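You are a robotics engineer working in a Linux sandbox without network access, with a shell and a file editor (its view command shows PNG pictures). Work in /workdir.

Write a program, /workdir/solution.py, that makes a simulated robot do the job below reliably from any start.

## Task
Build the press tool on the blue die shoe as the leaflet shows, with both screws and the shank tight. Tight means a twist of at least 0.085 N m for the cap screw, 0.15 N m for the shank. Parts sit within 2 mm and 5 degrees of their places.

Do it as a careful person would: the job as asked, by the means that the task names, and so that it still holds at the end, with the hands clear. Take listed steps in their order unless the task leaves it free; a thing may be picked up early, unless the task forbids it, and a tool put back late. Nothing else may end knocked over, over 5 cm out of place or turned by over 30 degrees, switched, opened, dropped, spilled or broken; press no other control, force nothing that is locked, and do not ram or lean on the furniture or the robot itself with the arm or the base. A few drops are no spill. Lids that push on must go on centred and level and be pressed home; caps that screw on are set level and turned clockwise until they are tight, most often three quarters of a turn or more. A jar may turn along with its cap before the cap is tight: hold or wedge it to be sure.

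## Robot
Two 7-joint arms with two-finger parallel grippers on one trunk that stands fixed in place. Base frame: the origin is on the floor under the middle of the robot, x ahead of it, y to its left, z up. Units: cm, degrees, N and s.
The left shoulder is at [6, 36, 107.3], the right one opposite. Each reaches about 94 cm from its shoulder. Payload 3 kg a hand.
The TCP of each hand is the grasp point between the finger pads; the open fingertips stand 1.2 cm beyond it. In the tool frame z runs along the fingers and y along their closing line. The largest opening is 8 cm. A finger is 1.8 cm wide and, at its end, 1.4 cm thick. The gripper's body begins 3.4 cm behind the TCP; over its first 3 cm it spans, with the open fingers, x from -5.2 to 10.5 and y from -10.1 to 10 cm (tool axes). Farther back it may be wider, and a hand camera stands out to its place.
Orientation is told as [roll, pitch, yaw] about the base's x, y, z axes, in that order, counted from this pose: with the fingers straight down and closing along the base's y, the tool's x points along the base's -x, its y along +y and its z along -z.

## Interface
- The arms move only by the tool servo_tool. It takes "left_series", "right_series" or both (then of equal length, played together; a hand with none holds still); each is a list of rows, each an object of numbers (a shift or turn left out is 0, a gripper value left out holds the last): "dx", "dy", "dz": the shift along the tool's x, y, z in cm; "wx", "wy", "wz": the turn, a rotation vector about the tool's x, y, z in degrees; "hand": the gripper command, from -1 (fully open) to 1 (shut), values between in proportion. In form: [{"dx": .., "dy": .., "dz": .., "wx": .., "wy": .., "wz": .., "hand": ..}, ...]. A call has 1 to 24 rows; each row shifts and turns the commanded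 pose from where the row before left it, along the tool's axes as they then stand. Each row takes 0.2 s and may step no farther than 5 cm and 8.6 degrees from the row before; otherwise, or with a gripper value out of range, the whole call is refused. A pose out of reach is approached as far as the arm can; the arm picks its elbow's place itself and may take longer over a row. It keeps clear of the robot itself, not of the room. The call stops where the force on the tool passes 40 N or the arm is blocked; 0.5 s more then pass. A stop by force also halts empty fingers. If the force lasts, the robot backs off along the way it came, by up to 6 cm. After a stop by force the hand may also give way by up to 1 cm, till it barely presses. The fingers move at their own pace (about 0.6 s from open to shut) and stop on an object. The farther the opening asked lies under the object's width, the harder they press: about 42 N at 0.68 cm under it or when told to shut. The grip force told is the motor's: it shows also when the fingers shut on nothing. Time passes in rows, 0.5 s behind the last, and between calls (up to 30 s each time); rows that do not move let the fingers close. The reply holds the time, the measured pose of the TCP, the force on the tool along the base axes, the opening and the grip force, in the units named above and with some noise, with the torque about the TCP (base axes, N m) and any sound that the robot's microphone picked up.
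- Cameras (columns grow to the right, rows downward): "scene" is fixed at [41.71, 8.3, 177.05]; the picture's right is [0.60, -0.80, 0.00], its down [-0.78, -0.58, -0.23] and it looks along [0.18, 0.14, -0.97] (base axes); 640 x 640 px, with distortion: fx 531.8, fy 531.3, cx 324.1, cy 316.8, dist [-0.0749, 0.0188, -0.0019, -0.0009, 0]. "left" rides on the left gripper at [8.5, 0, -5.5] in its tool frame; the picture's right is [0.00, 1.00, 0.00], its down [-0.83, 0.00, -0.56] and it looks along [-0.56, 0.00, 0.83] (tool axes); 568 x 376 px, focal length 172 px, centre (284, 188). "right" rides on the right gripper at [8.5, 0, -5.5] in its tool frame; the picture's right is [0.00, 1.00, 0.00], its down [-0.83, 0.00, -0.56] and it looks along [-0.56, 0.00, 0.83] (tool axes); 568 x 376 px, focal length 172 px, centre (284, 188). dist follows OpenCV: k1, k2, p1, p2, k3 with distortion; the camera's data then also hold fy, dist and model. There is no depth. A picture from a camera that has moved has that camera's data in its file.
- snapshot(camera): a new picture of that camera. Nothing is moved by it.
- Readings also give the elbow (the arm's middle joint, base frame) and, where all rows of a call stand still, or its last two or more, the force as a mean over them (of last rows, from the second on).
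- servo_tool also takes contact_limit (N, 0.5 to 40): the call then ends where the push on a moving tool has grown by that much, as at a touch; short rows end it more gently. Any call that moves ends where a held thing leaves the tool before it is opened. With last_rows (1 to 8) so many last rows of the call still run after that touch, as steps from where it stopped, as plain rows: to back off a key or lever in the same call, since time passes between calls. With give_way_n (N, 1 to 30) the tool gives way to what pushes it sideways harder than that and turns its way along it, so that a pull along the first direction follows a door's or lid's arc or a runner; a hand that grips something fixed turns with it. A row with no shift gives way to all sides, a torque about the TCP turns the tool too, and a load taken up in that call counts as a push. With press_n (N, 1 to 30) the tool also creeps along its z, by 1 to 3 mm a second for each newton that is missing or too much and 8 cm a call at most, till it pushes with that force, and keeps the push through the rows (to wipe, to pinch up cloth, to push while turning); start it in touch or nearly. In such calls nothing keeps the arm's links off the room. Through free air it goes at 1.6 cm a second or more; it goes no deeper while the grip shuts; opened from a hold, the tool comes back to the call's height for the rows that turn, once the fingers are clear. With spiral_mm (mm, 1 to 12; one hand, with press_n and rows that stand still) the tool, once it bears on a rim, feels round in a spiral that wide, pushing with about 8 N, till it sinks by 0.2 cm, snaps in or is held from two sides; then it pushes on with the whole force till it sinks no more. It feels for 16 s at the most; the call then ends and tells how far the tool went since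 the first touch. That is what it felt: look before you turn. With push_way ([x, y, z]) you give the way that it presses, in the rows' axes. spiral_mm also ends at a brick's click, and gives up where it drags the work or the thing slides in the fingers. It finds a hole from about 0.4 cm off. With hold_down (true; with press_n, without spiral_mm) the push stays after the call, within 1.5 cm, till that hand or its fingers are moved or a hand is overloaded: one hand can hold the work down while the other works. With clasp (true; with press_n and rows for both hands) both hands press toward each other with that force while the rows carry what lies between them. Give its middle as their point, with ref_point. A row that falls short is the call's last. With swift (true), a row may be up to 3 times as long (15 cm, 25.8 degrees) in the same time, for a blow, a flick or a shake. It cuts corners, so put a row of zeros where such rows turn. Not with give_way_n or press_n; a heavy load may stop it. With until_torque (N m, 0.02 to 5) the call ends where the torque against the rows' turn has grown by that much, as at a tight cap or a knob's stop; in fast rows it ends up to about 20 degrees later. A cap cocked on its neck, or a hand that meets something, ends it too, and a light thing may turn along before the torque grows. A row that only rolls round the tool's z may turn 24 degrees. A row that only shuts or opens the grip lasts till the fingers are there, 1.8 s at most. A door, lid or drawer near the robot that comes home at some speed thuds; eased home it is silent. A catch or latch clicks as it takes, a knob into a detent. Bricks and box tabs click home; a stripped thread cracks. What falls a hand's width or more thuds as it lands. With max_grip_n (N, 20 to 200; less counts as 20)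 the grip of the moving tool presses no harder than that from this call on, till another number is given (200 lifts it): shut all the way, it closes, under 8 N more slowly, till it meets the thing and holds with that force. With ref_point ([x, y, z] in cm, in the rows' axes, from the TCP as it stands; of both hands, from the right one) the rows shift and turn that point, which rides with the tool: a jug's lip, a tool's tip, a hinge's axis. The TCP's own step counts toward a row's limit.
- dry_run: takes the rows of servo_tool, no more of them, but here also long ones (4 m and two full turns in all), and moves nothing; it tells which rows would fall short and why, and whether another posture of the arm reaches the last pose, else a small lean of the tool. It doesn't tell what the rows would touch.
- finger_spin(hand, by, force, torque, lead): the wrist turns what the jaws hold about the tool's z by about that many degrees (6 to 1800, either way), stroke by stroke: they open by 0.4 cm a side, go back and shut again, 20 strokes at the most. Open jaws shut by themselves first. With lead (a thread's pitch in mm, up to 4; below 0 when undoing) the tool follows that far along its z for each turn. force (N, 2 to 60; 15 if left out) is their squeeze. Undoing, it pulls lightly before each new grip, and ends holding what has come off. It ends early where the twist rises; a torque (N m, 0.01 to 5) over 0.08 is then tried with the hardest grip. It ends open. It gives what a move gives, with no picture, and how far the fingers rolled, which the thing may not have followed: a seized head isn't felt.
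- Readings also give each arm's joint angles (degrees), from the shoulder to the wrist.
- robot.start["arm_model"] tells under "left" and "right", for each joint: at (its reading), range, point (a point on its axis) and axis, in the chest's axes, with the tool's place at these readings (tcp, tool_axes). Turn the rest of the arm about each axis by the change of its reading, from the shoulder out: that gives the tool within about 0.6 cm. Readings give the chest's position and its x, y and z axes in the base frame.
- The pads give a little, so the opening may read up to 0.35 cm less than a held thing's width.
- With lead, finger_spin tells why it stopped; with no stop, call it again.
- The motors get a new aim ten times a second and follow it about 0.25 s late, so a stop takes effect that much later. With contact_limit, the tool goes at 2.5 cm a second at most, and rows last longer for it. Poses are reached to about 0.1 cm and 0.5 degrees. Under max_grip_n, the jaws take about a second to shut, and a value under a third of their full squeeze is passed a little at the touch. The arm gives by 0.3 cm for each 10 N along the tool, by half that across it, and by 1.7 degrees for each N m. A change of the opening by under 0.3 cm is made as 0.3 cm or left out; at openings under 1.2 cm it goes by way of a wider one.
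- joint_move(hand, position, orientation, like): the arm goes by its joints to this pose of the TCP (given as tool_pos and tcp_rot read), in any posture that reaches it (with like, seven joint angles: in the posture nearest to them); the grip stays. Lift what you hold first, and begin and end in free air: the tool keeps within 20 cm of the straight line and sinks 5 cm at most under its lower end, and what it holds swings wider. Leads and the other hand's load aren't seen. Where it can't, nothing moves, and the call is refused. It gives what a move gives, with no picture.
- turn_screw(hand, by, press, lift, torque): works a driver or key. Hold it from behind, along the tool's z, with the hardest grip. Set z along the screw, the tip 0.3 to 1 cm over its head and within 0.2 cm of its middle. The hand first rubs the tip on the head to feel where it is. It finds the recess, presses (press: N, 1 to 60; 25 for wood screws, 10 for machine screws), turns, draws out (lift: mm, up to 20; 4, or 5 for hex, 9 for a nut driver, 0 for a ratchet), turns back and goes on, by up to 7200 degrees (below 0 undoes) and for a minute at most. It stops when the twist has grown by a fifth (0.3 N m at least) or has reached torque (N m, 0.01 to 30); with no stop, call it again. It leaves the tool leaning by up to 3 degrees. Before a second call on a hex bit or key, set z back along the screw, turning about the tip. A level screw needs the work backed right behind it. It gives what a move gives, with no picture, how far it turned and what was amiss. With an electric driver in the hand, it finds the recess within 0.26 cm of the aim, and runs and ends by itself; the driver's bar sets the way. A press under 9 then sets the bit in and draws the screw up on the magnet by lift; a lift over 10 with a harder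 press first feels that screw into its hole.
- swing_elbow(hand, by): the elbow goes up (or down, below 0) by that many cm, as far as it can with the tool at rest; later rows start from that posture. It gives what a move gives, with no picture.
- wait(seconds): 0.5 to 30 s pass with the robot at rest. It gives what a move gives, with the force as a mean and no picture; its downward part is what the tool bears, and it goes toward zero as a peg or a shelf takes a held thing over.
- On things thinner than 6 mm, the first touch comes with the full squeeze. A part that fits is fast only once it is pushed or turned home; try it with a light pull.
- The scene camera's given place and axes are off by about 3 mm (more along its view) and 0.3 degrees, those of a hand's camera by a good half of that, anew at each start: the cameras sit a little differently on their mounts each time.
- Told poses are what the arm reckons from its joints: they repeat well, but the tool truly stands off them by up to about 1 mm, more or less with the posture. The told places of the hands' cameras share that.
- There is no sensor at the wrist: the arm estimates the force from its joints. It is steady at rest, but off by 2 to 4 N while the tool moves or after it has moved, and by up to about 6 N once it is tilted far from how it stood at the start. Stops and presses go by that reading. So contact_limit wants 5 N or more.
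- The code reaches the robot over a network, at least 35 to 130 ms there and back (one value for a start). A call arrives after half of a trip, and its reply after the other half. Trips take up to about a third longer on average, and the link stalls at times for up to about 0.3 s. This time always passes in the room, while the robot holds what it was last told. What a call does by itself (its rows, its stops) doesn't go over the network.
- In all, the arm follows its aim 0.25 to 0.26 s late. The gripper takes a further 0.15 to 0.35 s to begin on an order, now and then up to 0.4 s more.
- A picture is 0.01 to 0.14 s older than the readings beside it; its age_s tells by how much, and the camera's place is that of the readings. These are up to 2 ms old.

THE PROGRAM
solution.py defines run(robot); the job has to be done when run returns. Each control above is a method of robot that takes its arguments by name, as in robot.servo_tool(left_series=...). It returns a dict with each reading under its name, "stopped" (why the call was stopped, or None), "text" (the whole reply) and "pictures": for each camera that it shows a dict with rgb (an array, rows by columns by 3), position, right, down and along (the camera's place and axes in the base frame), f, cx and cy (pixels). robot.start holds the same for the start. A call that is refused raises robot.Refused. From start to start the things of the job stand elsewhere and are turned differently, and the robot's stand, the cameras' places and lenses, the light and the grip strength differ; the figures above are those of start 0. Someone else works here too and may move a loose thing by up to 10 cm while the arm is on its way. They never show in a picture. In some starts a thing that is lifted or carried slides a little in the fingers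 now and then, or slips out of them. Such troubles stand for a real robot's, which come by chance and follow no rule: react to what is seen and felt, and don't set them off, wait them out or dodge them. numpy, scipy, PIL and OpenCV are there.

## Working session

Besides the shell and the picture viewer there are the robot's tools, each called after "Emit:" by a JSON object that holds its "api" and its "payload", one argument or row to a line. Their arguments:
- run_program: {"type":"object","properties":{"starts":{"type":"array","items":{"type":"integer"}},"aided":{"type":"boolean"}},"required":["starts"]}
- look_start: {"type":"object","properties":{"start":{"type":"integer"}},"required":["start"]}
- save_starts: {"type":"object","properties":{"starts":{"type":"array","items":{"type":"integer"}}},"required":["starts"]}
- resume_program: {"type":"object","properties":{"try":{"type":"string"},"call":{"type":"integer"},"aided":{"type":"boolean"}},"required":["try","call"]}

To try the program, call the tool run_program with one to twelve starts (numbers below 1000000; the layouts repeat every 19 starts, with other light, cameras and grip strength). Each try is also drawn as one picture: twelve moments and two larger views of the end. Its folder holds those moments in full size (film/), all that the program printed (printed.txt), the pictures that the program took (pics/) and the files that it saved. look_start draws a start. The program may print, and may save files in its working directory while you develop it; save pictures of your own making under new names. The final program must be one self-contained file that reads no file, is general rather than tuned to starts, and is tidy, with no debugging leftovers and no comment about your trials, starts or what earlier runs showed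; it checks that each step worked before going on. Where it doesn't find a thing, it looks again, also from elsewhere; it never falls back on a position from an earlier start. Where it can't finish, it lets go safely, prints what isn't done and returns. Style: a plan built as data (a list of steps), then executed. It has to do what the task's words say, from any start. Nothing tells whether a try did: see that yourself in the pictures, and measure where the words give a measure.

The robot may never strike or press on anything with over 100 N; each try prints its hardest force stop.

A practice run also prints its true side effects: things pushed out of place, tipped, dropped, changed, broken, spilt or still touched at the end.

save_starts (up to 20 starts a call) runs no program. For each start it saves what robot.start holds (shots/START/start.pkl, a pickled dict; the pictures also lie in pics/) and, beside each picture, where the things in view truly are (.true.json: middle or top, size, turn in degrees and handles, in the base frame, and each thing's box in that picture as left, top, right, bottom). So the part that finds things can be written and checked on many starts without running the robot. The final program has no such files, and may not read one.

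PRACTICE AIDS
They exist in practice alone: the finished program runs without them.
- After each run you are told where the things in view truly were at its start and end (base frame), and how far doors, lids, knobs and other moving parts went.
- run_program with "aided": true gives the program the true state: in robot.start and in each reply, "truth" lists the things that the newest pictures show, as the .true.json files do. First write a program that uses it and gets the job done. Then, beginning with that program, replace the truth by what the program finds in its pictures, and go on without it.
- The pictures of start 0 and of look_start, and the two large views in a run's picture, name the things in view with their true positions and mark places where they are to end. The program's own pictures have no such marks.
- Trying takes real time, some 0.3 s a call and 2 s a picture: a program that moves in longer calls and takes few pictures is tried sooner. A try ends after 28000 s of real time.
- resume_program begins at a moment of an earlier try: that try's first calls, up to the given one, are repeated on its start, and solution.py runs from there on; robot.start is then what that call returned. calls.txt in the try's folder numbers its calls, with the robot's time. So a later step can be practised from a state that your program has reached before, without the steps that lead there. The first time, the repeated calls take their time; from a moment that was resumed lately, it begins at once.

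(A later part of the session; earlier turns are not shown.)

```bash
cd /workdir && cat src/a_head.py src/b_parts.py src/d_locate.py
```

```text
"""Builds the press tool on the blue die shoe. Lengths are in cm, angles in degrees."""
import re
from contextlib import suppress
from copy import copy
from dataclasses import dataclass, field
from itertools import chain, product

import cv2
import numpy as np
from scipy.optimize import least_squares
from scipy.spatial import KDTree
from scipy.spatial.transform import Rotation

UP = np.array([0.0, 0.0, 1.0])
FINGERS_DOWN = np.diag([-1.0, 1.0, -1.0])
TABLE = 74.0
PLATE_REST = TABLE + 1.4


class Trouble(Exception):
    """A step did not go as it should."""


def unit(v):
    v = np.asarray(v, float)
    return v / np.maximum(np.linalg.norm(v, axis=-1, keepdims=True), 1e-9)


def wrap(angle, period=360.0):
    return (angle + period / 2) % period - period / 2


def turn(vector):
    return cv2.Rodrigues(np.radians(np.asarray(vector, float)))[0]


def turn_of(matrix):
    return Rotation.from_matrix(matrix).as_rotvec(degrees=True)


def heading(yaw):
    return np.array([np.cos(np.radians(yaw)), np.sin(np.radians(yaw)), 0.0])


def bearing(v):
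    return float(np.degrees(np.arctan2(v[1], v[0])))


def tool_axes(yaw, lean=0.0):
    """Fingers down, turned by yaw; a lean over 0 tips the hand toward its camera's side."""
    return turn([0, 0, yaw]) @ turn([0, -lean, 0]) @ FINGERS_DOWN


# ----------------------------------------------------------------------------------------------------------- the parts

@dataclass(frozen=True)
class Kind:
    """A shape with its origin in the middle of its foot: a box, or a stack of cylinders."""
    name: str
    colour: str
    height: float
    box: tuple = ()      # length, width
    drums: tuple = ()    # (from z, to z, radius) each
    rings: tuple = ()    # (x, radius) of each circle that shows on the top face
    recess: tuple = ()   # length and depth of a groove across the foot of a box
    grip: float = 0.0    # height of the TCP over the foot when it is carried
    step: int = 10       # the turn after which it can be taken or set down alike

    @property
    def width(self):
        return self.box[1] if self.box else 2 * self.drums[-1][2]

    @property
    def turns(self):
        return range(0, 360, 180 if self.box else self.step)

    @property
    def reversible(self):
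        return len(self.drums) == 1

    @property
    def stands(self):
        """Whether it stands safely on the bare bench."""
        return len(self.drums) < 2 and self.height < 2 * self.width


def pairs(*rings):
    return tuple((side * x, radius) for x, radius in rings for side in (-1, 1))


PILLAR_X, PUNCH_X, SCREW_X = 6.2, 1.5, 3.7
SHOE = Kind("die shoe", "blue", 2.4, box=(17, 8), rings=pairs((PILLAR_X, 0.7), (PUNCH_X, 1.01)))
LUG = Kind("shoe's lug", "blue", 0.9, box=(2.2, 4))
BOLT = Kind("shoe's bolt", "grey", 0.55, drums=((0, 0.55, 0.58),))
BLOCK = Kind("tool block", "white", 2.6, box=(19, 9))
REST = Kind("wooden rest", "brown", 0.6, box=(12, 21))
RAIL = Kind("rest's rail", "brown", 0.8, box=(0.8, 21))
STAND = Kind("driver stand", "white", 4.0, box=(6, 6), rings=((0, 0.42),))
DRIVER = Kind("hex driver", "orange", 12.6, drums=((0, 7, 0.25), (7, 12.1, 1.43)), rings=((0, 1.07),),
              grip=10.4, step=45)
PILLAR = Kind("guide pillar", "grey", 9.0, drums=((0, 9, 0.7),), rings=((0, 0.55),), grip=7.4)
BUSH = Kind("die bush", "brass", 2.2, drums=((0, 2.2, 1.0),), rings=((0, 0.36),), grip=2.35)
SPRING = Kind("die spring", "red", 3.0, drums=((0, 3, 1.13),), rings=((0, 0.8),), grip=2.5)
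PUNCH = Kind("punch", "grey", 5.5, drums=((0, 4.7, 0.3), (4.7, 5.5, 0.6)), grip=5.75)
SCREW = Kind("cap screw", "grey", 3.1, drums=((0, 2.5, 0.3), (2.5, 3.1, 0.5)), rings=((0, 0.28),), grip=3.4)
SHANK = Kind("shank", "grey", 3.9, drums=((0, 0.9, 0.5), (0.9, 3.9, 1.25)), rings=((0, 1.1),), grip=3.2)
STRIPPER = Kind("stripper plate", "grey", 0.8, box=(15.2, 4), grip=0.8,
                rings=pairs((PILLAR_X, 0.78), (PUNCH_X, 0.38)))
PUNCH_PLATE = Kind("punch plate", "grey", 1.2, box=(15.2, 4), grip=0.9,
                   rings=pairs((PILLAR_X, 0.78), (PUNCH_X, 0.38), (SCREW_X, 0.34)))
BRIDGE = Kind("clamp bridge", "yellow", 1.8, box=(9.6, 3.6), recess=(4.3, 0.8), grip=1.7,
              rings=pairs((SCREW_X, 0.36)) + ((0, 0.53),))
SHOE_FIXINGS = [(kind, (side * 9.6, 0, z)) for kind, z in ((LUG, 0), (BOLT, LUG.height)) for side in (-1, 1)]
REST_PIECES = [(REST, (0, 0, 0)), (RAIL, (-3.6, 0, REST.height)), (RAIL, (3.6, 0, REST.height))]
BLOCK_PLACES = [(PILLAR, (-7.5, 2.4, 0.8)), (PILLAR, (-7.5, -2.4, 0.8)),
                (PUNCH, (-3, 2.4, 0.55)), (PUNCH, (-3, -2.4, 0.55)),
                (SCREW, (1, 2.4, 1.2)), (SCREW, (1, -2.4, 1.2)), (SHANK, (6, 0, 1.7))]


@dataclass(eq=False)
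class Pose:
    pos: np.ndarray
    axes: np.ndarray = field(default_factory=lambda: np.eye(3))

    def __matmul__(self, other):
        return Pose(self.out(other.pos), self.axes @ other.axes)

    def inverse(self):
        return Pose(-self.pos @ self.axes, self.axes.T)

    def out(self, points):
        return np.asarray(points, float) @ self.axes.T + self.pos

    def into(self, points):
        return (np.asarray(points, float) - self.pos) @ self.axes

    def shifted(self, by):
        return Pose(self.pos + by, self.axes)

    @property
    def yaw(self):
        return bearing(self.axes[:, 0])

    @property
    def tilt(self):
        return float(np.degrees(np.arccos(np.clip(self.axes[2, 2], -1, 1))))


def upright(x, y, z, yaw=0.0):
    return Pose(np.array([x, y, z], float), turn([0, 0, yaw]))


def end_over_end(kind):
    return Pose(kind.height * UP, turn([0, 180, 0]))


def on_end(kind, pose):
    return bool(kind.box) and abs(pose.axes[2, 0]) > 0.8


DRIVER_IN_STAND = upright(0, 0, 0.55, 22.5)


@dataclass(eq=False)
class Thing:
    kind: Kind
    pose: Pose
    built: bool = False
    holder: "Thing" = None
    doubt: float = 0.0      # how far it may have gone from pose
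    handled: bool = False   # once the fingers have been at it, it may lie in any way
    balks: int = 0          # how many tries in a row to take it have failed

    @property
    def middle(self):
        return self.pose.out(self.kind.height / 2 * UP)

    @property
    def top(self):
        return self.pose.out(skin(self.kind))[:, 2].max()

    @property
    def ways_up(self):
        """Its pose, and the same end over end where both ends are alike."""
        return [self.pose] + [self.pose @ end_over_end(self.kind)] * self.kind.reversible

    def contains(self, points):
        local = self.pose.into(points)
        if self.kind.box:
            return (np.abs(local - self.kind.height / 2 * UP) < np.array([*self.kind.box, self.kind.height]) / 2).all(1)
        return np.any([(local[:, 2] > low) & (local[:, 2] < high) & (np.hypot(*local[:, :2].T) < radius)
                       for low, high, radius in self.kind.drums], 0)

    def hides(self, points, eye, margin=0.15):
        """Which of the points lie in or behind it, as seen from eye."""
        near = self.pose.into(points)
        rays = self.pose.into(eye) - near + 1e-9

        def between(axis, low, high):
            return np.sort(np.clip((np.array([[low], [high]]) - near[:, axis]) / rays[:, axis], 0, 1), 0)

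        if self.kind.box:
            spans = [between(axis, -size / 2 - margin, size / 2 + margin) for axis, size in enumerate(self.kind.box)]
            enter, leave = np.stack(spans + [between(2, 0, self.kind.height)], 1)
            return enter.max(0) < leave.min(0)
        hidden = np.zeros(len(near), bool)
        nearest = -(near[:, :2] * rays[:, :2]).sum(1) / (rays[:, :2] ** 2).sum(1)
        for low, high, radius in self.kind.drums:
            enter, leave = between(2, low, high)
            passes = near + np.clip(nearest, enter, leave)[:, None] * rays
            hidden |= (enter < leave) & (np.hypot(*passes[:, :2].T) < radius + margin)
        return hidden


def arc(centre, radius, count, start=0.0, span=2 * np.pi):
    angle = start + span * (np.arange(count) + 0.5) / count
    cos, sin = np.cos(angle), np.sin(angle)
    return np.asarray(centre) + radius * np.c_[cos, sin, 0 * cos], np.c_[-sin, cos, 0 * cos]


def line(a, b, count):
    a, b = np.asarray(a, float), np.asarray(b, float)
    return a + (b - a) * (np.arange(count)[:, None] + 0.5) / count, np.tile(unit(b - a), (count, 1))


def joined(pieces):
    return np.vstack([piece[0] for piece in pieces]), np.vstack([piece[1] for piece in pieces])


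def recess_outline(kind, eye):
    x, y = kind.recess[0] / 2, kind.width / 2
    return joined([line((side * x, -y, 0), (side * x, y, 0), 13 * (unit(eye)[2] < -0.25)) for side in (-1, 1)])


def box_outline(kind, eye):
    near, far = (kind.height, 0) if eye[2] > 0 else (0, kind.height)
    pieces = [arc((x, 0, near), radius, 12) for x, radius in kind.rings if not 0 < eye[2] < kind.height]
    corners = np.array([[-1, -1], [1, -1], [1, 1], [-1, 1]]) * kind.box / 2
    for a, b in zip(corners, np.roll(corners, -1, 0)):
        count = int(10 + np.linalg.norm(b - a))
        pieces.append(line((*a, near), (*b, near), count))
        if (eye[:2] - a) @ unit(a + b) > 0.1 * abs(eye[2]):
            pieces.append(line((*a, far), (*b, far), count // 2))
    length, depth = kind.recess or (0, 0)
    points, tangents = joined(pieces + [recess_outline(kind, eye)] if depth else pieces)
    points[:, 2] = np.maximum(points[:, 2], depth * (np.abs(points[:, 0]) < length / 2))
    return points, tangents


def outline(kind, eye):
    """Points and tangents of the edges that show from eye, all in the part's frame."""
    if kind.box:
        return box_outline(kind, eye)
    top = kind.height
    pieces = [arc((x, 0, top), radius, 12) for x, radius in kind.rings if eye[2] > top]
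    toward, far = np.arctan2(eye[1], eye[0]), max(np.hypot(*eye[:2]), 1e-6)
    for low, high, radius in kind.drums:
        half = np.arccos(min(radius / far, 1.0))
        for angle in (toward - half, toward + half) if half else ():
            x, y = radius * np.cos(angle), radius * np.sin(angle)
            pieces.append(line((x, y, low + 0.1), (x, y, high - 0.1), int(3 + 2.5 * (high - low))))
        for z, faces_eye in [(low + 0.08, eye[2] < low)] + [(top - 0.08, eye[2] > top)] * (high == top):
            if faces_eye:
                pieces.append(arc((0, 0, z), radius, 14, toward + half, 2 * (np.pi - half)))
            elif half:
                pieces.append(arc((0, 0, z), radius, 8, toward - half, 2 * half))
    points, tangents = joined(pieces)
    shows = ~Thing(kind, upright(0, 0, 0)).hides(points, eye, -0.05)
    return points[shows], tangents[shows]


def core(kind):
    """Points spread through the inside of a part."""
    if kind.box:
        return np.array([(x * kind.box[0], y * kind.box[1], kind.height / 2)
                         for x in (-0.45, -0.17, 0.17, 0.45) for y in (-0.33, 0.33)])
    low = kind.drums[-1][0] if kind is DRIVER else 0
    return np.linspace(low + 0.3, kind.height - 0.3, 6)[:, None] * UP


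def skin(kind):
    """Points all over a part's top and sides, for keeping clear of it."""
    if kind.box:
        axes = [np.linspace(-size / 2, size / 2, int(size) + 2) for size in kind.box]
        return np.stack(np.meshgrid(*axes, [0, kind.height]), -1).reshape(-1, 3)
    return np.vstack([arc((0, 0, z), radius, 10)[0] for low, high, radius in kind.drums
                      for z in np.linspace(low, high, int(high - low) + 2)])


def skins(things):
    return np.vstack([np.zeros((0, 3))] + [thing.pose.out(skin(thing.kind)) for thing in things])


def resting(kind, spot, yaw, tilt=0.0):
    """The pose of a part whose middle is over the spot and whose lowest point is level with it."""
    axes = turn([0, 0, yaw]) @ turn([0, tilt, 0])
    rims = [z * axes[2, 2] - radius * abs(axes[2, 0]) for low, high, radius in kind.drums for z in (low, high)]
    lowest = min(rims or skin(kind) @ axes[2])
    return Pose(np.r_[spot[:2] - kind.height / 2 * axes[:2, 2], spot[2] - lowest], axes)


def lying_tilt(kind):
    """How far from upright a part comes to lie: on its back, on its head and its tip, or on a long drum."""
    if kind.box:
        return 180
    (_, _, thin), (low, high, thick) = kind.drums[0], kind.drums[-1]
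    return 90 - (np.degrees(np.arctan2(thick - thin, low)) if high - low < 1 else 0)


# --------------------------------------------------------------------------------- finding a part that has gone astray

# Turns about a part's x and y with which the search begins; the likelier ones stand more than once.
BOX_TIPS = [(0, 0)] * 4 + [(0, 12), (0, 25), (35, 0), (65, 0)]
BRIDGE_TIPS = BOX_TIPS + [(90, 0), (0, 60), (0, 90)]
ROD_TIPS = [(0, 90)] * 6 + [(0, tip) for tip in (0, 50, 70, 110, 130, 180)]
RESTING, EXPECTED = 0.06, 0.15    # what a pose gains in score by resting on a face, or by being a known place


class Evidence:
    """What speaks for a part of one kind in a picture: its colour, and edges of no known thing."""

    def __init__(self, view, kind, others):
        self.view, self.kind, self.others = view, kind, others
        self.unexplained = unexplained = view.free.copy()
        for other in others:
            if other.kind.box:
                points, tangents = seen_outline(view, other.kind, other.pose)
                dashes = view.project(np.stack([points - 0.35 * tangents, points + 0.35 * tangents], 1))
                cv2.polylines(unexplained, np.round(dashes[view.shows(points)]).astype(np.int32), False, 0, 3)
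            elif view.shows(other.pose.out(skin(other.kind))).any():
                view.cover(other.pose.out(skin(other.kind)), unexplained)
        smooth = cv2.GaussianBlur(20 * np.sqrt(view.rgb + 10), (0, 0), 0.7)
        dx, dy = (cv2.Sobel(smooth, -1, 1 - k, k, scale=1 / 8) for k in (0, 1))
        xx, xy, yy = (dx * dx).sum(2), (dx * dy).sum(2), (dy * dy).sum(2)
        self.edges = np.dstack([yy - xx, -2 * xy]) / (xx + yy + 6)[..., None]
        self.field = np.dstack([yy - xx, -2 * xy]) * (unexplained / (xx + yy + 25))[..., None]
        self.colour = view.mask(kind.colour)

    def rate(self, middles, axes, blur, thinning):
        """A score for each pose, given by the part's middle and its axes."""
        view, kind = self.view, self.kind
        field = cv2.GaussianBlur(self.field, (0, 0), blur) * (1 + blur / 2)
        eyes = unit(view.camera.pos - middles)
        rise = np.round(np.degrees(np.arcsin((eyes * axes[:, :, 2]).sum(1).clip(-1, 1))) / 15) * 15
        if kind.box:
            rise = np.where(rise < 0, -90, 90)
        else:
            side = unit(np.cross(axes[:, :, 2], eyes))
            axes = np.stack([np.cross(side, axes[:, :, 2]), side, axes[:, :, 2]], 2)
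        middle, scores = kind.height / 2 * UP, np.zeros(len(middles))
        for angle in np.unique(rise):
            def pixels(points):
                return view.project(middles[group, None] + (points - middle) @ axes[group].transpose(0, 2, 1))

            group = rise == angle
            points, tangents = (part[::thinning] for part in outline(kind, middle + 20 * heading(angle)[[0, 2, 1]]))
            at = pixels(points)
            x, y = np.moveaxis(unit(pixels(points + 0.05 * tangents) - at), -1, 0)
            edges = (sample(field, at) * np.dstack([x * x - y * y, 2 * x * y])).sum(2).mean(1)
            scores[group] = edges + 0.3 * sample(self.colour, pixels(core(kind))).mean(1)
        return scores

    def rate_closely(self, pose, model=outline):
        """How well an edge runs along each bit of the part's outline that shows, off the known edges."""
        points, tangents = seen_outline(self.view, self.kind, pose, self.others, model)
        at, along, across = self.view.normals(points, tangents)
        x, y = along.T
        edges = sample(self.edges, np.array([at + step * across for step in (-0.7, 0, 0.7)]))
        return (edges * np.c_[x * x - y * y, 2 * x * y]).sum(2).max(0)[sample(self.unexplained, at) > 0]

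    def fits(self, colour, points, things):
        """Which of the points have the colour or are hidden by one of the things."""
        return np.any([sample(self.view.mask(colour), self.view.project(points)) > 0.5]
                      + [thing.hides(points, self.view.camera.pos, 0.4) for thing in things], 0)


def has_toppled(views, kind, pose, others):
    """Whether a bush or spring that should stand has edges that run the wrong way for it."""
    if kind not in (BUSH, SPRING) or pose.tilt > 15:
        return False
    edges = np.concatenate([Evidence(view, kind, others).rate_closely(pose) for view in views])
    return edges.sum() < 0.6 * len(edges)


def buried(points, things):
    """Which of the points lie in the bench or in one of the things; the shoe's wide holes count as hollow."""
    def solid(thing):
        inside = thing.contains(points)
        if thing.kind is SHOE:
            x, y, z = thing.pose.into(points).T
            inside &= (np.hypot(np.abs(x) - PUNCH_X, y) > 1.15) | (z < 1.4)
        return inside

    return np.any([points[:, 2] < TABLE, *map(solid, things)], 0)


def possible(kind, middles, axes, others):
    """Which of the poses have a part neither inside other things nor hanging in the air."""
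    points = (middles[:, None] + (core(kind) - kind.height / 2 * UP) @ axes.transpose(0, 2, 1)).reshape(-1, 3)
    near = min(kind.height, kind.width) / 2 + 0.7
    gaps = KDTree(skins(others)).query(points, distance_upper_bound=near)[0]
    borne = np.minimum(gaps, points[:, 2] - PLATE_REST) < near
    return borne.reshape(len(middles), -1).any(1) & ~buried(points, others).reshape(len(middles), -1).any(1)


def likely_poses(evidences, kind, near, spread, top, others, count=5):
    """Scatters poses about a point and lets them climb to where they suit the pictures best."""
    def rate(middles, axes, blur, thinning):
        scores, some = np.zeros(len(middles)), possible(kind, middles, axes, others)
        scores[some] = sum(evidence.rate(middles[some], axes[some], blur, thinning) for evidence in evidences)
        return scores

    dice = np.random.default_rng(0)
    low = TABLE + min(kind.height, kind.width) / 2 - 0.3
    middles = dice.uniform([*(near[:2] - spread), low], [*(near[:2] + spread), top], (1000000, 3))
    chance = 0.15 + np.exp((low - middles[:, 2]) / 2.5)
    for evidence in evidences:
        pixels = evidence.view.project(middles).reshape(1000, -1, 2)
        busy = cv2.dilate(np.linalg.norm(evidence.field, axis=2), None,
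                          iterations=int(2 + kind.width / 2 * evidence.view.scale(near)))
        chance *= sample(np.where(evidence.view.free, 0.02 + evidence.colour * busy, 0.15).astype(np.float32) - 0.15,
                         pixels).ravel() + 0.15
    middles = middles[dice.choice(len(middles), 40000, p=chance / chance.sum())]
    tips = dice.choice(BRIDGE_TIPS if kind.recess else BOX_TIPS if kind.box else ROD_TIPS, len(middles))
    axes = Rotation.from_euler("xyz", np.c_[tips, dice.uniform(0, 360, len(tips))], degrees=True).as_matrix()
    scores = rate(middles, axes, 2.0, 3)
    for keep, tries, size, rounds in ((800, 8, 0.4, 3), (150, 16, 0.25, 5), (30, 40, 0.12, 6)):
        best = np.argsort(-scores)
        cells = np.round(np.c_[middles, 2 * axes[:, :, 0 if kind.box else 2]][best])
        best = best[np.sort(np.unique(cells, axis=0, return_index=True)[1])][:keep]
        middles, axes = middles[best], axes[best]
        for _ in range(rounds):
            steps = dice.normal(0, size, (len(best), tries, 6)) * np.linspace(0, 1.5, tries)[:, None]
            swings = Rotation.from_rotvec(steps[..., 3:].reshape(-1, 3) / max(kind.height, *kind.box, 3) * 2)
            middles = (middles[:, None] + steps[..., :3]).reshape(-1, 3)
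            axes = swings.as_matrix() @ np.repeat(axes, tries, 0)
            scores = rate(middles, axes, 4 * size, 1 + int(size / 0.2))
            winners = scores.reshape(-1, tries).argmax(1) + tries * np.arange(len(best))
            middles, axes, scores = middles[winners], axes[winners], scores[winners]
    poses = []
    for _ in range(count):
        best = scores.argmax()
        poses.append(Pose(middles[best] - kind.height / 2 * axes[best, :, 2], axes[best]))
        scores[np.linalg.norm(np.c_[middles - middles[best], axes[:, :, 2] - axes[best, :, 2]], axis=1) < 0.8] = -9
    return poses


def come_to_rest(kind, pose, others):
    """The poses like this one in which the part would rest on the level face under it."""
    middle = pose.out(kind.height / 2 * UP)
    floor = max([other.top for other in others if other.kind.box and other.top < middle[2]
                 and other.contains(np.array([[*middle[:2], other.middle[2]]]))[0]], default=TABLE)
    spot = np.r_[middle[:2], floor]
    if kind.box:
        poses = [resting(kind, spot, pose.yaw)]
    elif abs(pose.tilt - 90) < 45:
        poses = [resting(kind, spot, bearing(way * pose.axes[:, 2]), lying_tilt(kind)) for way in (1, -1)]
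    else:
        poses = [resting(kind, spot, 0, 0 if kind.reversible else 180)]
    return poses[:1] if kind.reversible else poses


def locate(views, kind, near, spread, others, guesses=()):
    """The poses, however turned, that the views may show a part in, with their scores, best first."""
    others = [other for other in others if np.abs(other.pose.pos - near)[:2].max() < spread + 14]
    evidences = [Evidence(view, kind, others) for view in views]
    top = max([other.top for other in others if other.built or other.kind.box] + [TABLE + 1.5])
    free = [refine(views, kind, pose, (0.3, 0.3, 0.3, 4, 4, 4), others=others)[0] for pose in
            likely_poses(evidences, kind, near, spread, top + max(kind.height, kind.width) / 2 + 0.3, others)]
    at_rest = [(RESTING, rest) for pose in free for rest in come_to_rest(kind, pose, others)]
    at_rest += [(EXPECTED, guess) for guess in guesses if np.abs(guess.pos - near)[:2].max() < spread]
    found = []
    for credit, pose in [(0, pose) for pose in free] + at_rest:
        if credit:
            pose = refine(views, kind, pose, (0.2, 0.2, 0, 0, 0, 5 * bool(kind.box or pose.tilt)), others=others)[0]
        if kind.recess and not on_end(kind, pose):
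            pose = max(pose, pose @ end_over_end(kind), key=lambda way_up: sum(
                (evidence.rate_closely(way_up, recess_outline) - 0.25).sum() for evidence in evidences))
        thing = Thing(kind, pose)
        around = arc((*thing.middle[:2], TABLE), max(kind.height, kind.width, *kind.box) / 2 + 1, 24)[0]
        edges = np.concatenate([evidence.rate_closely(pose) for evidence in evidences])
        coloured = np.any([evidence.fits(kind.colour, pose.out(core(kind)), others) for evidence in evidences], 0)
        on_bench = np.any([evidence.fits("green", around, others + [thing]) for evidence in evidences], 0)
        may_be_in_a_hole = pose.tilt <= 12 and (kind is not SHANK or credit == EXPECTED)
        sunk = buried(pose.out(skin(kind)) + 0.15 * UP, [] if may_be_in_a_hole else others)
        against = 0.4 * np.mean(~coloured) + 0.4 * np.mean(~on_bench) + min(2 * np.mean(sunk), 0.2)
        found.append((credit + edges.sum() / (len(edges) + 5) - against, pose))
    return sorted(found, key=lambda entry: -entry[0])


def find_slide(views, kind, held, down, knocked):
    """A part's pose, all in the tool frame: held, unless all the views show plainly that it has slid.

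    A round part looks alike whether it has sunk or swung; only a knock makes it swing.
    """
    def support(pose):
        return refine(views, kind, pose, (0.03, 0.03, 0.03, 0.3, 0.3, 0), frame=upright(0, 0, 0))[1]

    drops, swings = np.arange(-0.9, 2.4, 0.1), np.arange(-24, 25)
    if kind.box:
        grid = np.arange(-2.4, 2.5, 0.15), drops, swings[::2]
    else:
        grid = ([0], [0], swings) if knocked else ([0], drops, [0])
    aside, drop, swing = map(np.ravel, np.meshgrid(*grid))
    turns = Rotation.from_rotvec(np.outer(swing, [0, 1, 0]), degrees=True).as_matrix()
    middles = turns @ held.out(kind.height / 2 * UP) + np.c_[aside, drop] @ [np.cross([0, 1, 0], down), down]
    axes = turns @ held.axes
    scores = np.min([Evidence(view, kind, ()).rate(middles, axes, 1.0, 1) for view in views], 0)
    change = np.linalg.norm([2 * aside, drop, swing / 2], axis=0)
    best = np.argmax(scores - 0.02 * change)
    slid = Pose(middles[best] - kind.height / 2 * axes[best, :, 2], axes[best])
    plain = scores[best] > scores[change < 0.15].max() + 0.05 and support(slid) > support(held) + 0.05
    return slid if plain else held
```

```bash
cd /workdir && cat src/g_handling.py
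```

```text
# ------------------------------------------------------------------------------------------ keeping track of the parts

# Height of each part's foot over the shoe's foot, once it is put in.
LEVEL = {SHOE: 0.0, PILLAR: 0.5, BUSH: 1.5, STRIPPER: 3.7, SPRING: 4.5, PUNCH_PLATE: 7.5, PUNCH: 4.0,
         BRIDGE: 8.7, SCREW: 8.65, SHANK: 10.05}
NEARBY, ASTRAY = 3.0, 16.0    # how far a part may have gone that has tipped over, or fallen


@dataclass(frozen=True)
class Seat:
    """A part's place in the press tool."""
    kind: Kind
    x: float               # along the shoe
    guide: Kind            # the part that shows where it goes in
    entry: float           # how far over its place it begins to go in
    lifts: tuple = (0,)    # how far over its place it may be let go, to slide home by itself; best first

    def on(self, kind):
        """Its pose in the frame of the shoe, or of a plate under it."""
        return upright(self.x, 0, LEVEL[self.kind] - LEVEL[kind])

    def __str__(self):
        return f"the {'' if not self.x else 'left ' if self.x < 0 else 'right '}{self.kind.name}"


def both(kind, x, *details):
    return [Seat(kind, side * x, *details) for side in (-1, 1)]


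STACK = [*both(PILLAR, PILLAR_X, SHOE, 1.9), *both(BUSH, PUNCH_X, SHOE, 0.9), Seat(STRIPPER, 0, PILLAR, 5.8),
         *both(SPRING, PILLAR_X, PILLAR, 5.0, (0, 1.0)), Seat(PUNCH_PLATE, 0, PILLAR, 2.0),
         *both(PUNCH, PUNCH_X, PUNCH_PLATE, 4.7, (0.3, 1.3)), Seat(BRIDGE, 0, PUNCH_PLATE, 0.9)]
SCREWS = both(SCREW, SCREW_X, BRIDGE, 1.85, (0, 0.7))
TOP = Seat(SHANK, 0, BRIDGE, 0.45)


class Finder(Planner):
    """Tells exactly where parts are, and looks for those that have gone."""

    def __init__(self, robot):
        super().__init__(robot)
        self.surveyed = False
        self.vain_searches = 0

    def place_of(self, seat):
        return self.shoe.pose @ seat.on(SHOE)

    def find_all(self):
        wanted = {PILLAR: 2, BUSH: 2, SPRING: 2, STRIPPER: 1, PUNCH_PLATE: 1, BRIDGE: 1, DRIVER: 1}
        self.surveyed = True
        for aside in (0, 6, -6):
            self.survey(aside)
            complete = all(len(self.loose(kind) + self.built(kind)) == count for kind, count in wanted.items())
            if self.shoe and self.leaflets and complete:
                return
        if not self.shoe:
            raise Trouble("the die shoe is not to be seen")

    def calibrate(self):
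        for hand in self.hands[::-1]:
            self.make_room(hand)
            views = []
            for yaw, height, opening in ((0, 14.5, WIDEST), (-100 * hand.sign, 12, 4.5), (0, 10, 1.5)):
                self.travel(hand, hand.within_reach(Pose(self.shoe.pose.out(height * UP), tool_axes(yaw)), 2), opening)
                views.append(hand.look())
            self.shift(self.shoe, hand.calibrate(views, self.shoe.pose))

    def sight(self, views, thing, spread):
        """A thing's pose as the views show it, or None if it is not there."""
        kind, others = thing.kind, self.others(thing)
        swing = int(2 + 3 * spread) if kind.box or thing.pose.tilt > 15 else 0
        start = search(views, kind, thing.pose, spread, range(-swing, swing + 1), others)
        rise = min(spread / 2, 0.15) * (len(views) > 1)
        pose, support = refine(views, kind, thing.pose, (spread, spread, rise, 0, 0, swing), start, others)
        if support <= 0.4 or has_toppled(views, kind, pose, others):
            return None
        return Pose(np.r_[pose.pos[:2], thing.pose.pos[2]], pose.axes)

    def sight_leaning(self, views, thing, socket, depth, spread):
        """The pose of a rod that may lean in its hole, or None; socket is its pose when upright."""
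        others, pivot = self.others(thing), Pose(socket.out(depth / 2 * UP))
        shift = search(views, thing.kind, socket, spread, others=others).pos - socket.pos
        lean = turn(np.degrees(np.cross(UP, shift)) / (0.75 * thing.kind.height - depth / 2))
        start = Pose(pivot.pos, lean) @ pivot.inverse() @ socket
        pose, support = refine(views, thing.kind, socket, (0.02, 0.02, 0.03, 2, 2, 0), start, others, pivot)
        return pose if support > 0.4 else None

    def sight_loose(self, views, thing, spread):
        """Brings a loose thing's pose up to date, with that of what it stands in."""
        if thing.holder:
            self.sight_loose(views, thing.holder, spread)
        if thing.holder and thing.kind is DRIVER:
            pose = self.sight_leaning(views, thing, thing.holder.pose @ DRIVER_IN_STAND, 3.5, 0.6)
        else:
            pose = self.sight(views, thing, 0.12 if thing.holder else spread)
        if not pose:
            thing.doubt = NEARBY
            raise Trouble(f"the {thing.kind.name} is no longer where it was")
        self.shift(thing, pose)

    def sight_built(self, views, kind):
        """The pose of the shoe, or of a plate on it, as this hand sees it from here."""
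        pose = self.sight(views, self.built(kind)[0], 0.45)
        if not pose:
            raise Trouble(f"the {kind.name} is not to be made out")
        if kind is not SHOE:
            self.shift(self.built(kind)[0], pose)
        return pose

    def sight_seat(self, views, seat):
        """The poses at which a part goes into its seat and comes to rest there."""
        if seat.guide is not PILLAR:
            return [self.sight_built(views, seat.guide) @ seat.on(seat.guide)] * 2
        shoe = self.sight_built(views, SHOE)
        tops = []
        for pillar in self.built(PILLAR):
            x = PILLAR_X * np.sign(shoe.into(pillar.pose.pos)[0])
            if seat.x in (0, x):
                socket = shoe @ upright(x, 0, LEVEL[PILLAR])
                pose = self.sight_leaning(views, pillar, socket, 1.9, 0.15) or socket
                tops.append((x, socket.into(pose.out(PILLAR.height * UP))[:2]))
        swing = sum(np.degrees(shift[1] / (2 * x)) for x, shift in tops)
        place = shoe @ seat.on(SHOE)
        return place @ upright(*np.mean([shift for _, shift in tops], 0), 0, swing), place

    def sight_seated(self, thing, seat, hand=None, sunk=0.0):
        """Looks whether a part is down in its seat, or that far lower, and notes its pose if it is."""
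        kind, others, guide = thing.kind, self.others(thing), SHOE if seat.guide is PILLAR else seat.guide
        top = self.place_of(seat).out(kind.height * UP)
        views = self.look_around(hand or self.hand_for(top), Pose(top + 3 * UP, FINGERS_DOWN))
        place = (self.sight_built(views, guide) @ seat.on(guide)).shifted(-sunk * UP)
        if kind is PILLAR:
            thing.pose = place
            return bool(self.sight_leaning(views, thing, place, 1.9, 0.15))
        shifts = np.array(list(product((-0.08, 0, 0.08), (-0.08, 0, 0.08), np.arange(0, 1.0, 0.1))))
        scores = edge_score(views, kind, place, shifts, others) - 0.05 * shifts[:, 2]
        slack = (0.1, 0.1, 0.3, 0, 0, 2) if kind.box else (0.03, 0.03, 0.3, 0, 0, 0)
        pose, support = max((refine(views, kind, place, slack, start, others, place)
                             for start in (place.shifted(shifts[scores.argmax()]), place)), key=lambda fit: fit[1])
        if support < (0.62 if kind.stands else 0.4) or pose.pos[2] > place.pos[2] + 0.34:
            return False
        thing.pose = Pose(np.r_[pose.pos[:2], place.pos[2]], pose.axes)
        return True

    def places_to_look(self, thing, others, guesses):
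        """Where a part that has gone may be, from ever wider looks; each new search looks from elsewhere."""
        near = np.r_[thing.middle[:2], TABLE + 1] + 7 * np.sqrt(self.vain_searches) * heading(137 * self.vain_searches)
        if thing.doubt <= NEARBY:
            yield thing.middle
        for spread, height in ((ASTRAY, 14), (34, 26)):
            views, spots = self.look_down(near + height * UP), []
            for _, pose in locate(views, thing.kind, near, spread, others, guesses):
                spot = Thing(thing.kind, pose).middle
                if len(spots) < 3 and all(np.linalg.norm(spot - other) > NEARBY for other in spots):
                    spots.append(spot)
                    yield spot

    def relocate(self, thing):
        """Finds a part however it stands or lies."""
        kind, sockets, score, pose = thing.kind, self.sockets(thing), 0, None
        seats = [seat for seat in [*STACK, *SCREWS, TOP] if seat.kind is kind][len(self.built(kind)):]
        others = [other for other in self.things if other is not thing]
        guesses = [thing.pose, *sockets, *map(self.place_of, seats)]
        under = [seat for seat in seats if np.linalg.norm((self.place_of(seat).pos - thing.pose.pos)[:2]) < 1]
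        with suppress(Trouble):
            if under and self.sight_seated(thing, under[0]):
                thing.doubt = 0
                return
        for spot in self.places_to_look(thing, others, guesses):
            best = locate(self.look_down(spot + 6 * UP), kind, spot, NEARBY, others, guesses)[0]
            score, pose = best if best[0] > score else (score, pose)
            if score > 0.72:
                break
        self.vain_searches = 0 if score > 0.58 else self.vain_searches + 1
        if self.vain_searches:
            self.surveyed = False
            raise Trouble(f"the {kind.name} is nowhere to be seen")
        if kind.box:
            turned = thing.pose.yaw - pose.yaw
            pose = pose @ upright(0, 0, 0, turned - wrap(turned, 90 if kind is STAND else 180))
        self.shift(thing, pose)
        thing.holder, thing.doubt, thing.handled = None, 0, True
        for socket in sockets:
            if any(np.linalg.norm(way_up.pos - socket.pos) < 0.6 for way_up in thing.ways_up):
                thing.pose, thing.holder = socket, self.holder_for(kind)


# ------------------------------------------------------------------------------------------------------ handling parts

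# Where to aim after each miss, along the tool's x and y.
HOPS = 0.14 * np.array([(0, 0, 0), (0, 0, 0), (1, 0, 0), (-1, 0, 0), (0, 1, 0), (0, -1, 0)])


def between_pads(kind, held):
    """A part's pose in the tool frame once the pads have centred it."""
    if kind.box:
        righting = np.cross(held.axes[:, 1] * np.sign(held.axes[1, 1]), [0, 1, 0])
    else:
        righting = np.cross(held.axes[:, 2], unit(held.axes[:, 2] * [1, 0, 1]))
    return Pose(held.pos * [1, 0, 1], turn(np.degrees(righting)) @ held.axes)


class Fitter(Finder):
    """Takes parts and puts them into their places."""

    def __init__(self, robot):
        super().__init__(robot)
        self.stance = None    # the hand and the tool pose that it is making for
        self.remedies = [(self.plan_push, self.push), (self.plan_snatch, self.snatch)]

    def take(self, grasp):
        """Looks at a thing from several sides, grips it and lifts it."""
        hand, thing, kind, tool = grasp.hand, grasp.thing, grasp.thing.kind, grasp.tools[0]
        thing.pose = min(thing.ways_up, key=lambda pose: (pose.inverse() @ tool @ grasp.hold.inverse()).tilt)
        hold, clear = thing.pose.inverse() @ tool, thing.top - tool.pos[2] + 2.2
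        self.make_room(hand)
        self.stance, thing.balks = (hand, tool), thing.balks + 1
        self.travel(hand, tool.shifted((clear + 5.5) * UP), kind.width + GAP)
        self.sight_loose([hand.look()], thing, 0.25 if thing.handled else 1.0)
        around = self.look_around(hand, (thing.pose @ hold).shifted(clear * UP))
        self.travel(hand, (thing.pose @ hold).shifted(clear * UP), kind.width + GAP)
        for views in ([hand.look()], around):
            self.sight_loose(views, thing, 0.25)
        tool, axis = thing.pose @ hold, thing.pose.axes[:, 2] if thing.holder else UP
        thing.handled, thing.doubt = True, NEARBY
        touched = hand.feel(tool.shifted((clear - 0.3) * axis), tool, limit=8, step=0.5)
        if touched and hand.pose.pos[2] > tool.pos[2] + 0.3:
            hand.back_off(clear * UP)
            raise Trouble(f"the fingers met something over the {kind.name}")
        hand.fingers(0)
        grasp.hold = grasp.first_hold = between_pads(kind, hand.pose.inverse() @ thing.pose).inverse()
        self.load, thing.holder = grasp, None
        self.check_grip()
        self.stance, thing.balks = None, 0
        if hand.feel(hand.aim.shifted((4.0 if kind is DRIVER else 2.5) * axis), limit=18, step=0.5):
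            self.check_grip()
            self.let_go()
            raise Trouble(f"the {kind.name} does not come free")

    def check_grip(self):
        """Makes sure that the load is still in the fingers."""
        hand, thing = self.load.hand, self.load.thing
        thing.pose = hand.pose @ self.load.hold.inverse()
        if abs(hand.opening + 0.1 - thing.kind.width) > 0.3:
            self.let_go()
            thing.doubt = NEARBY if thing.pose.pos[2] < TABLE + 4 else ASTRAY
            raise Trouble(f"the {thing.kind.name} is not in the fingers")

    def check_load(self, views):
        """Sees how the load sits in the fingers, and leaves it out of the views."""
        self.check_grip()
        load, kind = self.load, self.load.thing.kind
        close, level = [view.from_tool() for view in views], Pose(np.zeros(3), self.stance[1].axes.T)
        level = level @ upright(0, 0, 0, load.hand.yaw_of(self.stance[1]))
        held = find_slide(close, kind, load.hold.inverse(), -level.axes[:, 2], load.misses > 0)
        drop, swing = (0.02, 3) if load.misses and not kind.reversible else (0.1, 1 if kind.box else 0.2)
        slack = (0.1, 0.04, drop, 0.5, swing, 0.5) if kind.box else (0.02, 0.03, drop, 0.2, swing, 0)
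        exact, support = refine(close, kind, held, slack, frame=level)
        load.hold = (exact if support > 0.5 and kind is not DRIVER else held).inverse()
        for view in views:
            view.cover(view.tool.out(load.hold.into(skin(kind))))

    def tool_for(self, goal, stance):
        """The tool pose nearest to stance that holds the load at goal."""
        now = stance @ self.load.hold.inverse()
        change = turn(np.degrees(np.cross(now.axes[:, 2], goal.axes[:, 2])))
        if self.load.thing.kind.box:
            change = turn([0, 0, wrap(bearing(goal.axes[:, 1]) - bearing(now.axes[:, 1]), 180)]) @ change
        return Pose(goal.pos, change @ now.axes) @ self.load.hold

    def bring(self, stance, entry, aim):
        """Carries the load to just over where it goes in; gives the tool's poses for those that aim(views) tells."""
        hand, hop = self.load.hand, stance.axes @ HOPS[self.load.misses % len(HOPS)] * [1, 1, 0]
        self.stance = hand, stance
        views = self.look_around(hand, stance.shifted((entry + 2.3) * UP))
        self.check_load(views)
        tools = [self.tool_for(goal, stance).shifted(hop) for goal in aim(views)]
        self.travel(hand, tools[0].shifted((entry + 1.6) * UP))
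        for height in (1.0, 0.65, 0.4):
            hand.move(tools[0].shifted((entry + height) * UP), point=self.load.hold.inverse().pos)
        return tools

    def lower(self, first, last, entry, end=-0.45):
        """Lowers the load by feel: softly into its hole at the tool pose first, and on to end over last."""
        def short():
            self.check_grip()
            return hand.pose.pos[2] - last.pos[2]

        load, hand = self.load, self.load.hand
        limit = 10 if load.thing.kind.reversible else 6
        touched = entry and hand.feel(first.shifted((entry - 0.65) * UP), limit=limit, step=0.12)
        if not touched or short() < max(entry - 0.4, 0.28):
            for hop in HOPS:
                hand.feel(last.shifted(hop + end * UP))
                if short() < max(end, 0) + 0.3 or not entry:
                    return
                hand.follow([hand.aim.shifted(0.4 * UP)] * 2 + [last.shifted(hop + (short() + 0.3) * UP)])
            if entry - short() > 1.2 - 0.3 * min(load.misses, 3):
                return
            load.hold = load.first_hold
        elif short() > entry + 0.25:
            load.hold = (hand.pose @ load.hold.inverse()).shifted((entry - short()) * UP).inverse() @ hand.pose
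        load.misses += 1
        hand.back_off((max(entry - short(), 0) + 2) * UP)
        raise Trouble(f"the {load.thing.kind.name} does not go in")

    def let_go(self):
        hand = self.load.hand
        self.load = None
        hand.fingers(hand.opening + GAP)
        hand.back_off(3.5 * UP)

    def fetch(self, things, places):
        """Has one of the things in the hand, ready for the first of the places that allows it.

        Gives that place and the tool's pose there, or None.
        """
        for place in places:
            if self.load:
                cost, stance = self.best_stance(self.load.hand, self.load.thing, place, self.load.hold)
                if np.isfinite(cost):
                    return place, stance
            elif grasp := self.plan_grasp(things, [place]):
                self.take(grasp)
                return place, grasp.tools[-1]
        return None

    def to_hand(self, kind):
        """The parts of a kind from which the next is to be chosen."""
        if not self.loose(kind):
            self.things.append(Thing(kind, self.shoe.pose, doubt=ASTRAY))
            raise Trouble(f"no {kind.name} has been found")
        return [thing for thing in self.loose(kind) if thing.handled] or self.loose(kind)

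    def put_down(self, place, stance):
        """Sets the load into its hole in the block or the stand, or on the bench."""
        def aim(views):
            if holder:
                self.sight_loose(views, holder, 0.6)
            return [holder.pose @ inside if holder else place] * 2

        hand, thing = self.load.hand, self.load.thing
        holder = self.holder_for(thing.kind) if place.pos[2] > TABLE + 0.1 and place.tilt < 5 else None
        inside, depth = (holder.pose.inverse() @ place, holder.top - place.pos[2]) if holder else (None, 0)
        self.lower(*self.bring(stance, depth, aim), depth)
        self.let_go()
        self.stance = None
        thing.pose, thing.holder = holder.pose @ inside if holder else place, holder
        thing.doubt = NEARBY if place.tilt > 5 or thing.kind.box else 0
        if holder:
            self.sight_loose([hand.look()], thing, 0.3)

    def lay_down(self):
        """Lowers the load, however it is held, till it touches the bare bench, and lets go."""
        hand, thing = self.load.hand, self.load.thing
        for spot in self.free_spots(thing)[:1]:
            self.travel(hand, Pose(spot + 14 * UP, tool_axes(hand.easy_yaw(spot))))
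        hand.feel(hand.aim.shifted((TABLE + 1.3 - hand.aim.pos[2]) * UP))
        thing.pose, thing.doubt = hand.pose @ self.load.hold.inverse(), NEARBY
        self.let_go()

    def snatch(self, thing, hand, tool, opening):
        self.stance = hand, tool
        self.travel(hand, tool.shifted(4 * UP), opening)
        if hand.feel(tool, limit=8, step=0.5):
            hand.back_off(0.25 * UP)
        hand.fingers(0)
        self.load = Grasp(hand, thing, thing.pose.inverse() @ hand.pose, [tool], 0)
        if hand.opening < 0.3 or hand.feel(hand.aim.shifted(2.5 * UP), limit=18, step=0.5):
            self.let_go()
        else:
            self.lay_down()

    def push(self, thing, hand, path, shift):
        self.stance = hand, path[0]
        self.travel(hand, path[0].shifted(4 * UP), 0)
        if hand.feel(path[0], limit=8, step=0.5):
            hand.back_off(0.25 * UP)
        hand.feel(hand.aim.shifted(path[-1].pos - path[0].pos), limit=10, step=0.5)
        hand.back_off(UP - 0.6 * unit(shift))
        thing.pose = thing.pose.shifted(shift)

    def dislodge(self, thing):
        """Gets a thing that no proper grip takes into the open, by snatching and by pushing in turn."""
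        thing.handled, thing.doubt, thing.balks = True, NEARBY, 0
        self.remedies.reverse()
        for plan_remedy, remedy in self.remedies:
            if plan := plan_remedy(thing):
                self.make_room(plan[0])
                return remedy(thing, *plan)
        raise Trouble(f"the {thing.kind.name} cannot be reached where it is")

    def set_aside(self, thing):
        """Moves a thing to where it can be taken with a new grip."""
        places = chain([] if thing.holder else self.sockets(thing), self.resting_places(thing))
        found = (self.load or self.plan_grasp([thing], [])) and self.fetch([thing], places)
        if found:
            self.put_down(*found)
        elif self.load:
            self.lay_down()
        elif thing.holder:
            raise Trouble(f"the {thing.kind.name} cannot be brought from where it is")
        else:
            self.dislodge(thing)

    def gather(self, kind):
        """Brings the parts that stand far out to where a hand takes them with ease."""
        if self.load:
            self.set_aside(self.load.thing)
        for thing in self.loose(kind):
            grasp = self.cheapest_grasp([thing], [])
            if grasp and grasp.tools[0].tilt < 170:
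                self.set_aside(thing)

    def insert(self, seat):
        """Takes a part, anew if it has missed too often, and lowers it into its seat; gives the hand and the part."""
        place = self.place_of(seat)
        if self.load and self.load.misses > len(HOPS):
            self.lay_down()
            self.recover()
        for _ in range(4):
            things = self.to_hand(seat.kind)
            lifts = () if on_end(seat.kind, things[0].pose) else seat.lifts
            if found := self.fetch(things, [place.shifted(lift * UP) for lift in lifts]):
                break
            self.set_aside(self.load.thing if self.load else things[0])
            self.recover()
        else:
            raise Trouble(f"no grip is found for the {seat.kind.name}")
        hand, thing, lift = self.load.hand, self.load.thing, found[0].pos - place.pos
        first, last = self.bring(found[1].shifted(-lift), seat.entry, lambda views: self.sight_seat(views, seat))
        self.lower(first, last, seat.entry, lift[2] if lift[2] > 0.5 else -0.45)
        if seat.kind.box:
            hand.settle(last)
        self.let_go()
        thing.pose, self.stance = place, None
        return hand, thing

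    def fit(self, seat):
        """Has a part put into its seat, unless a search has found one there, and sees that it sits."""
        home = Thing(seat.kind, self.place_of(seat))
        thing = min(self.to_hand(seat.kind), key=lambda part: np.linalg.norm(part.middle - home.middle))
        seems_home = not self.load and home.contains(thing.pose.out(core(seat.kind))).all()
        if not (seems_home and self.sight_seated(thing, seat)):
            hand, thing = self.insert(seat)
            if not self.sight_seated(thing, seat, hand):
                raise Trouble(f"the {seat.kind.name} is not seen in its place")
        thing.built, thing.doubt = True, 0
        thing.holder = self.built(seat.guide)[0] if seat.guide in (PUNCH_PLATE, BRIDGE) and not seat.kind.box else None

    def recover(self):
        """After a trouble, makes sure what the hand holds and where each thing is."""
        stance, self.stance = self.stance, None
        if self.load:
            self.load.hand.fingers(0)
            try:
                self.check_grip()
            except Trouble:
                stance = None
        if stance:
            self.failed.append(stance)
        while gone := [thing for thing in self.things if thing.doubt and thing is not (self.load and self.load.thing)]:
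            if gone[0].handled or self.surveyed or self.load:
                self.relocate(gone[0])
            else:
                self.find_all()
```

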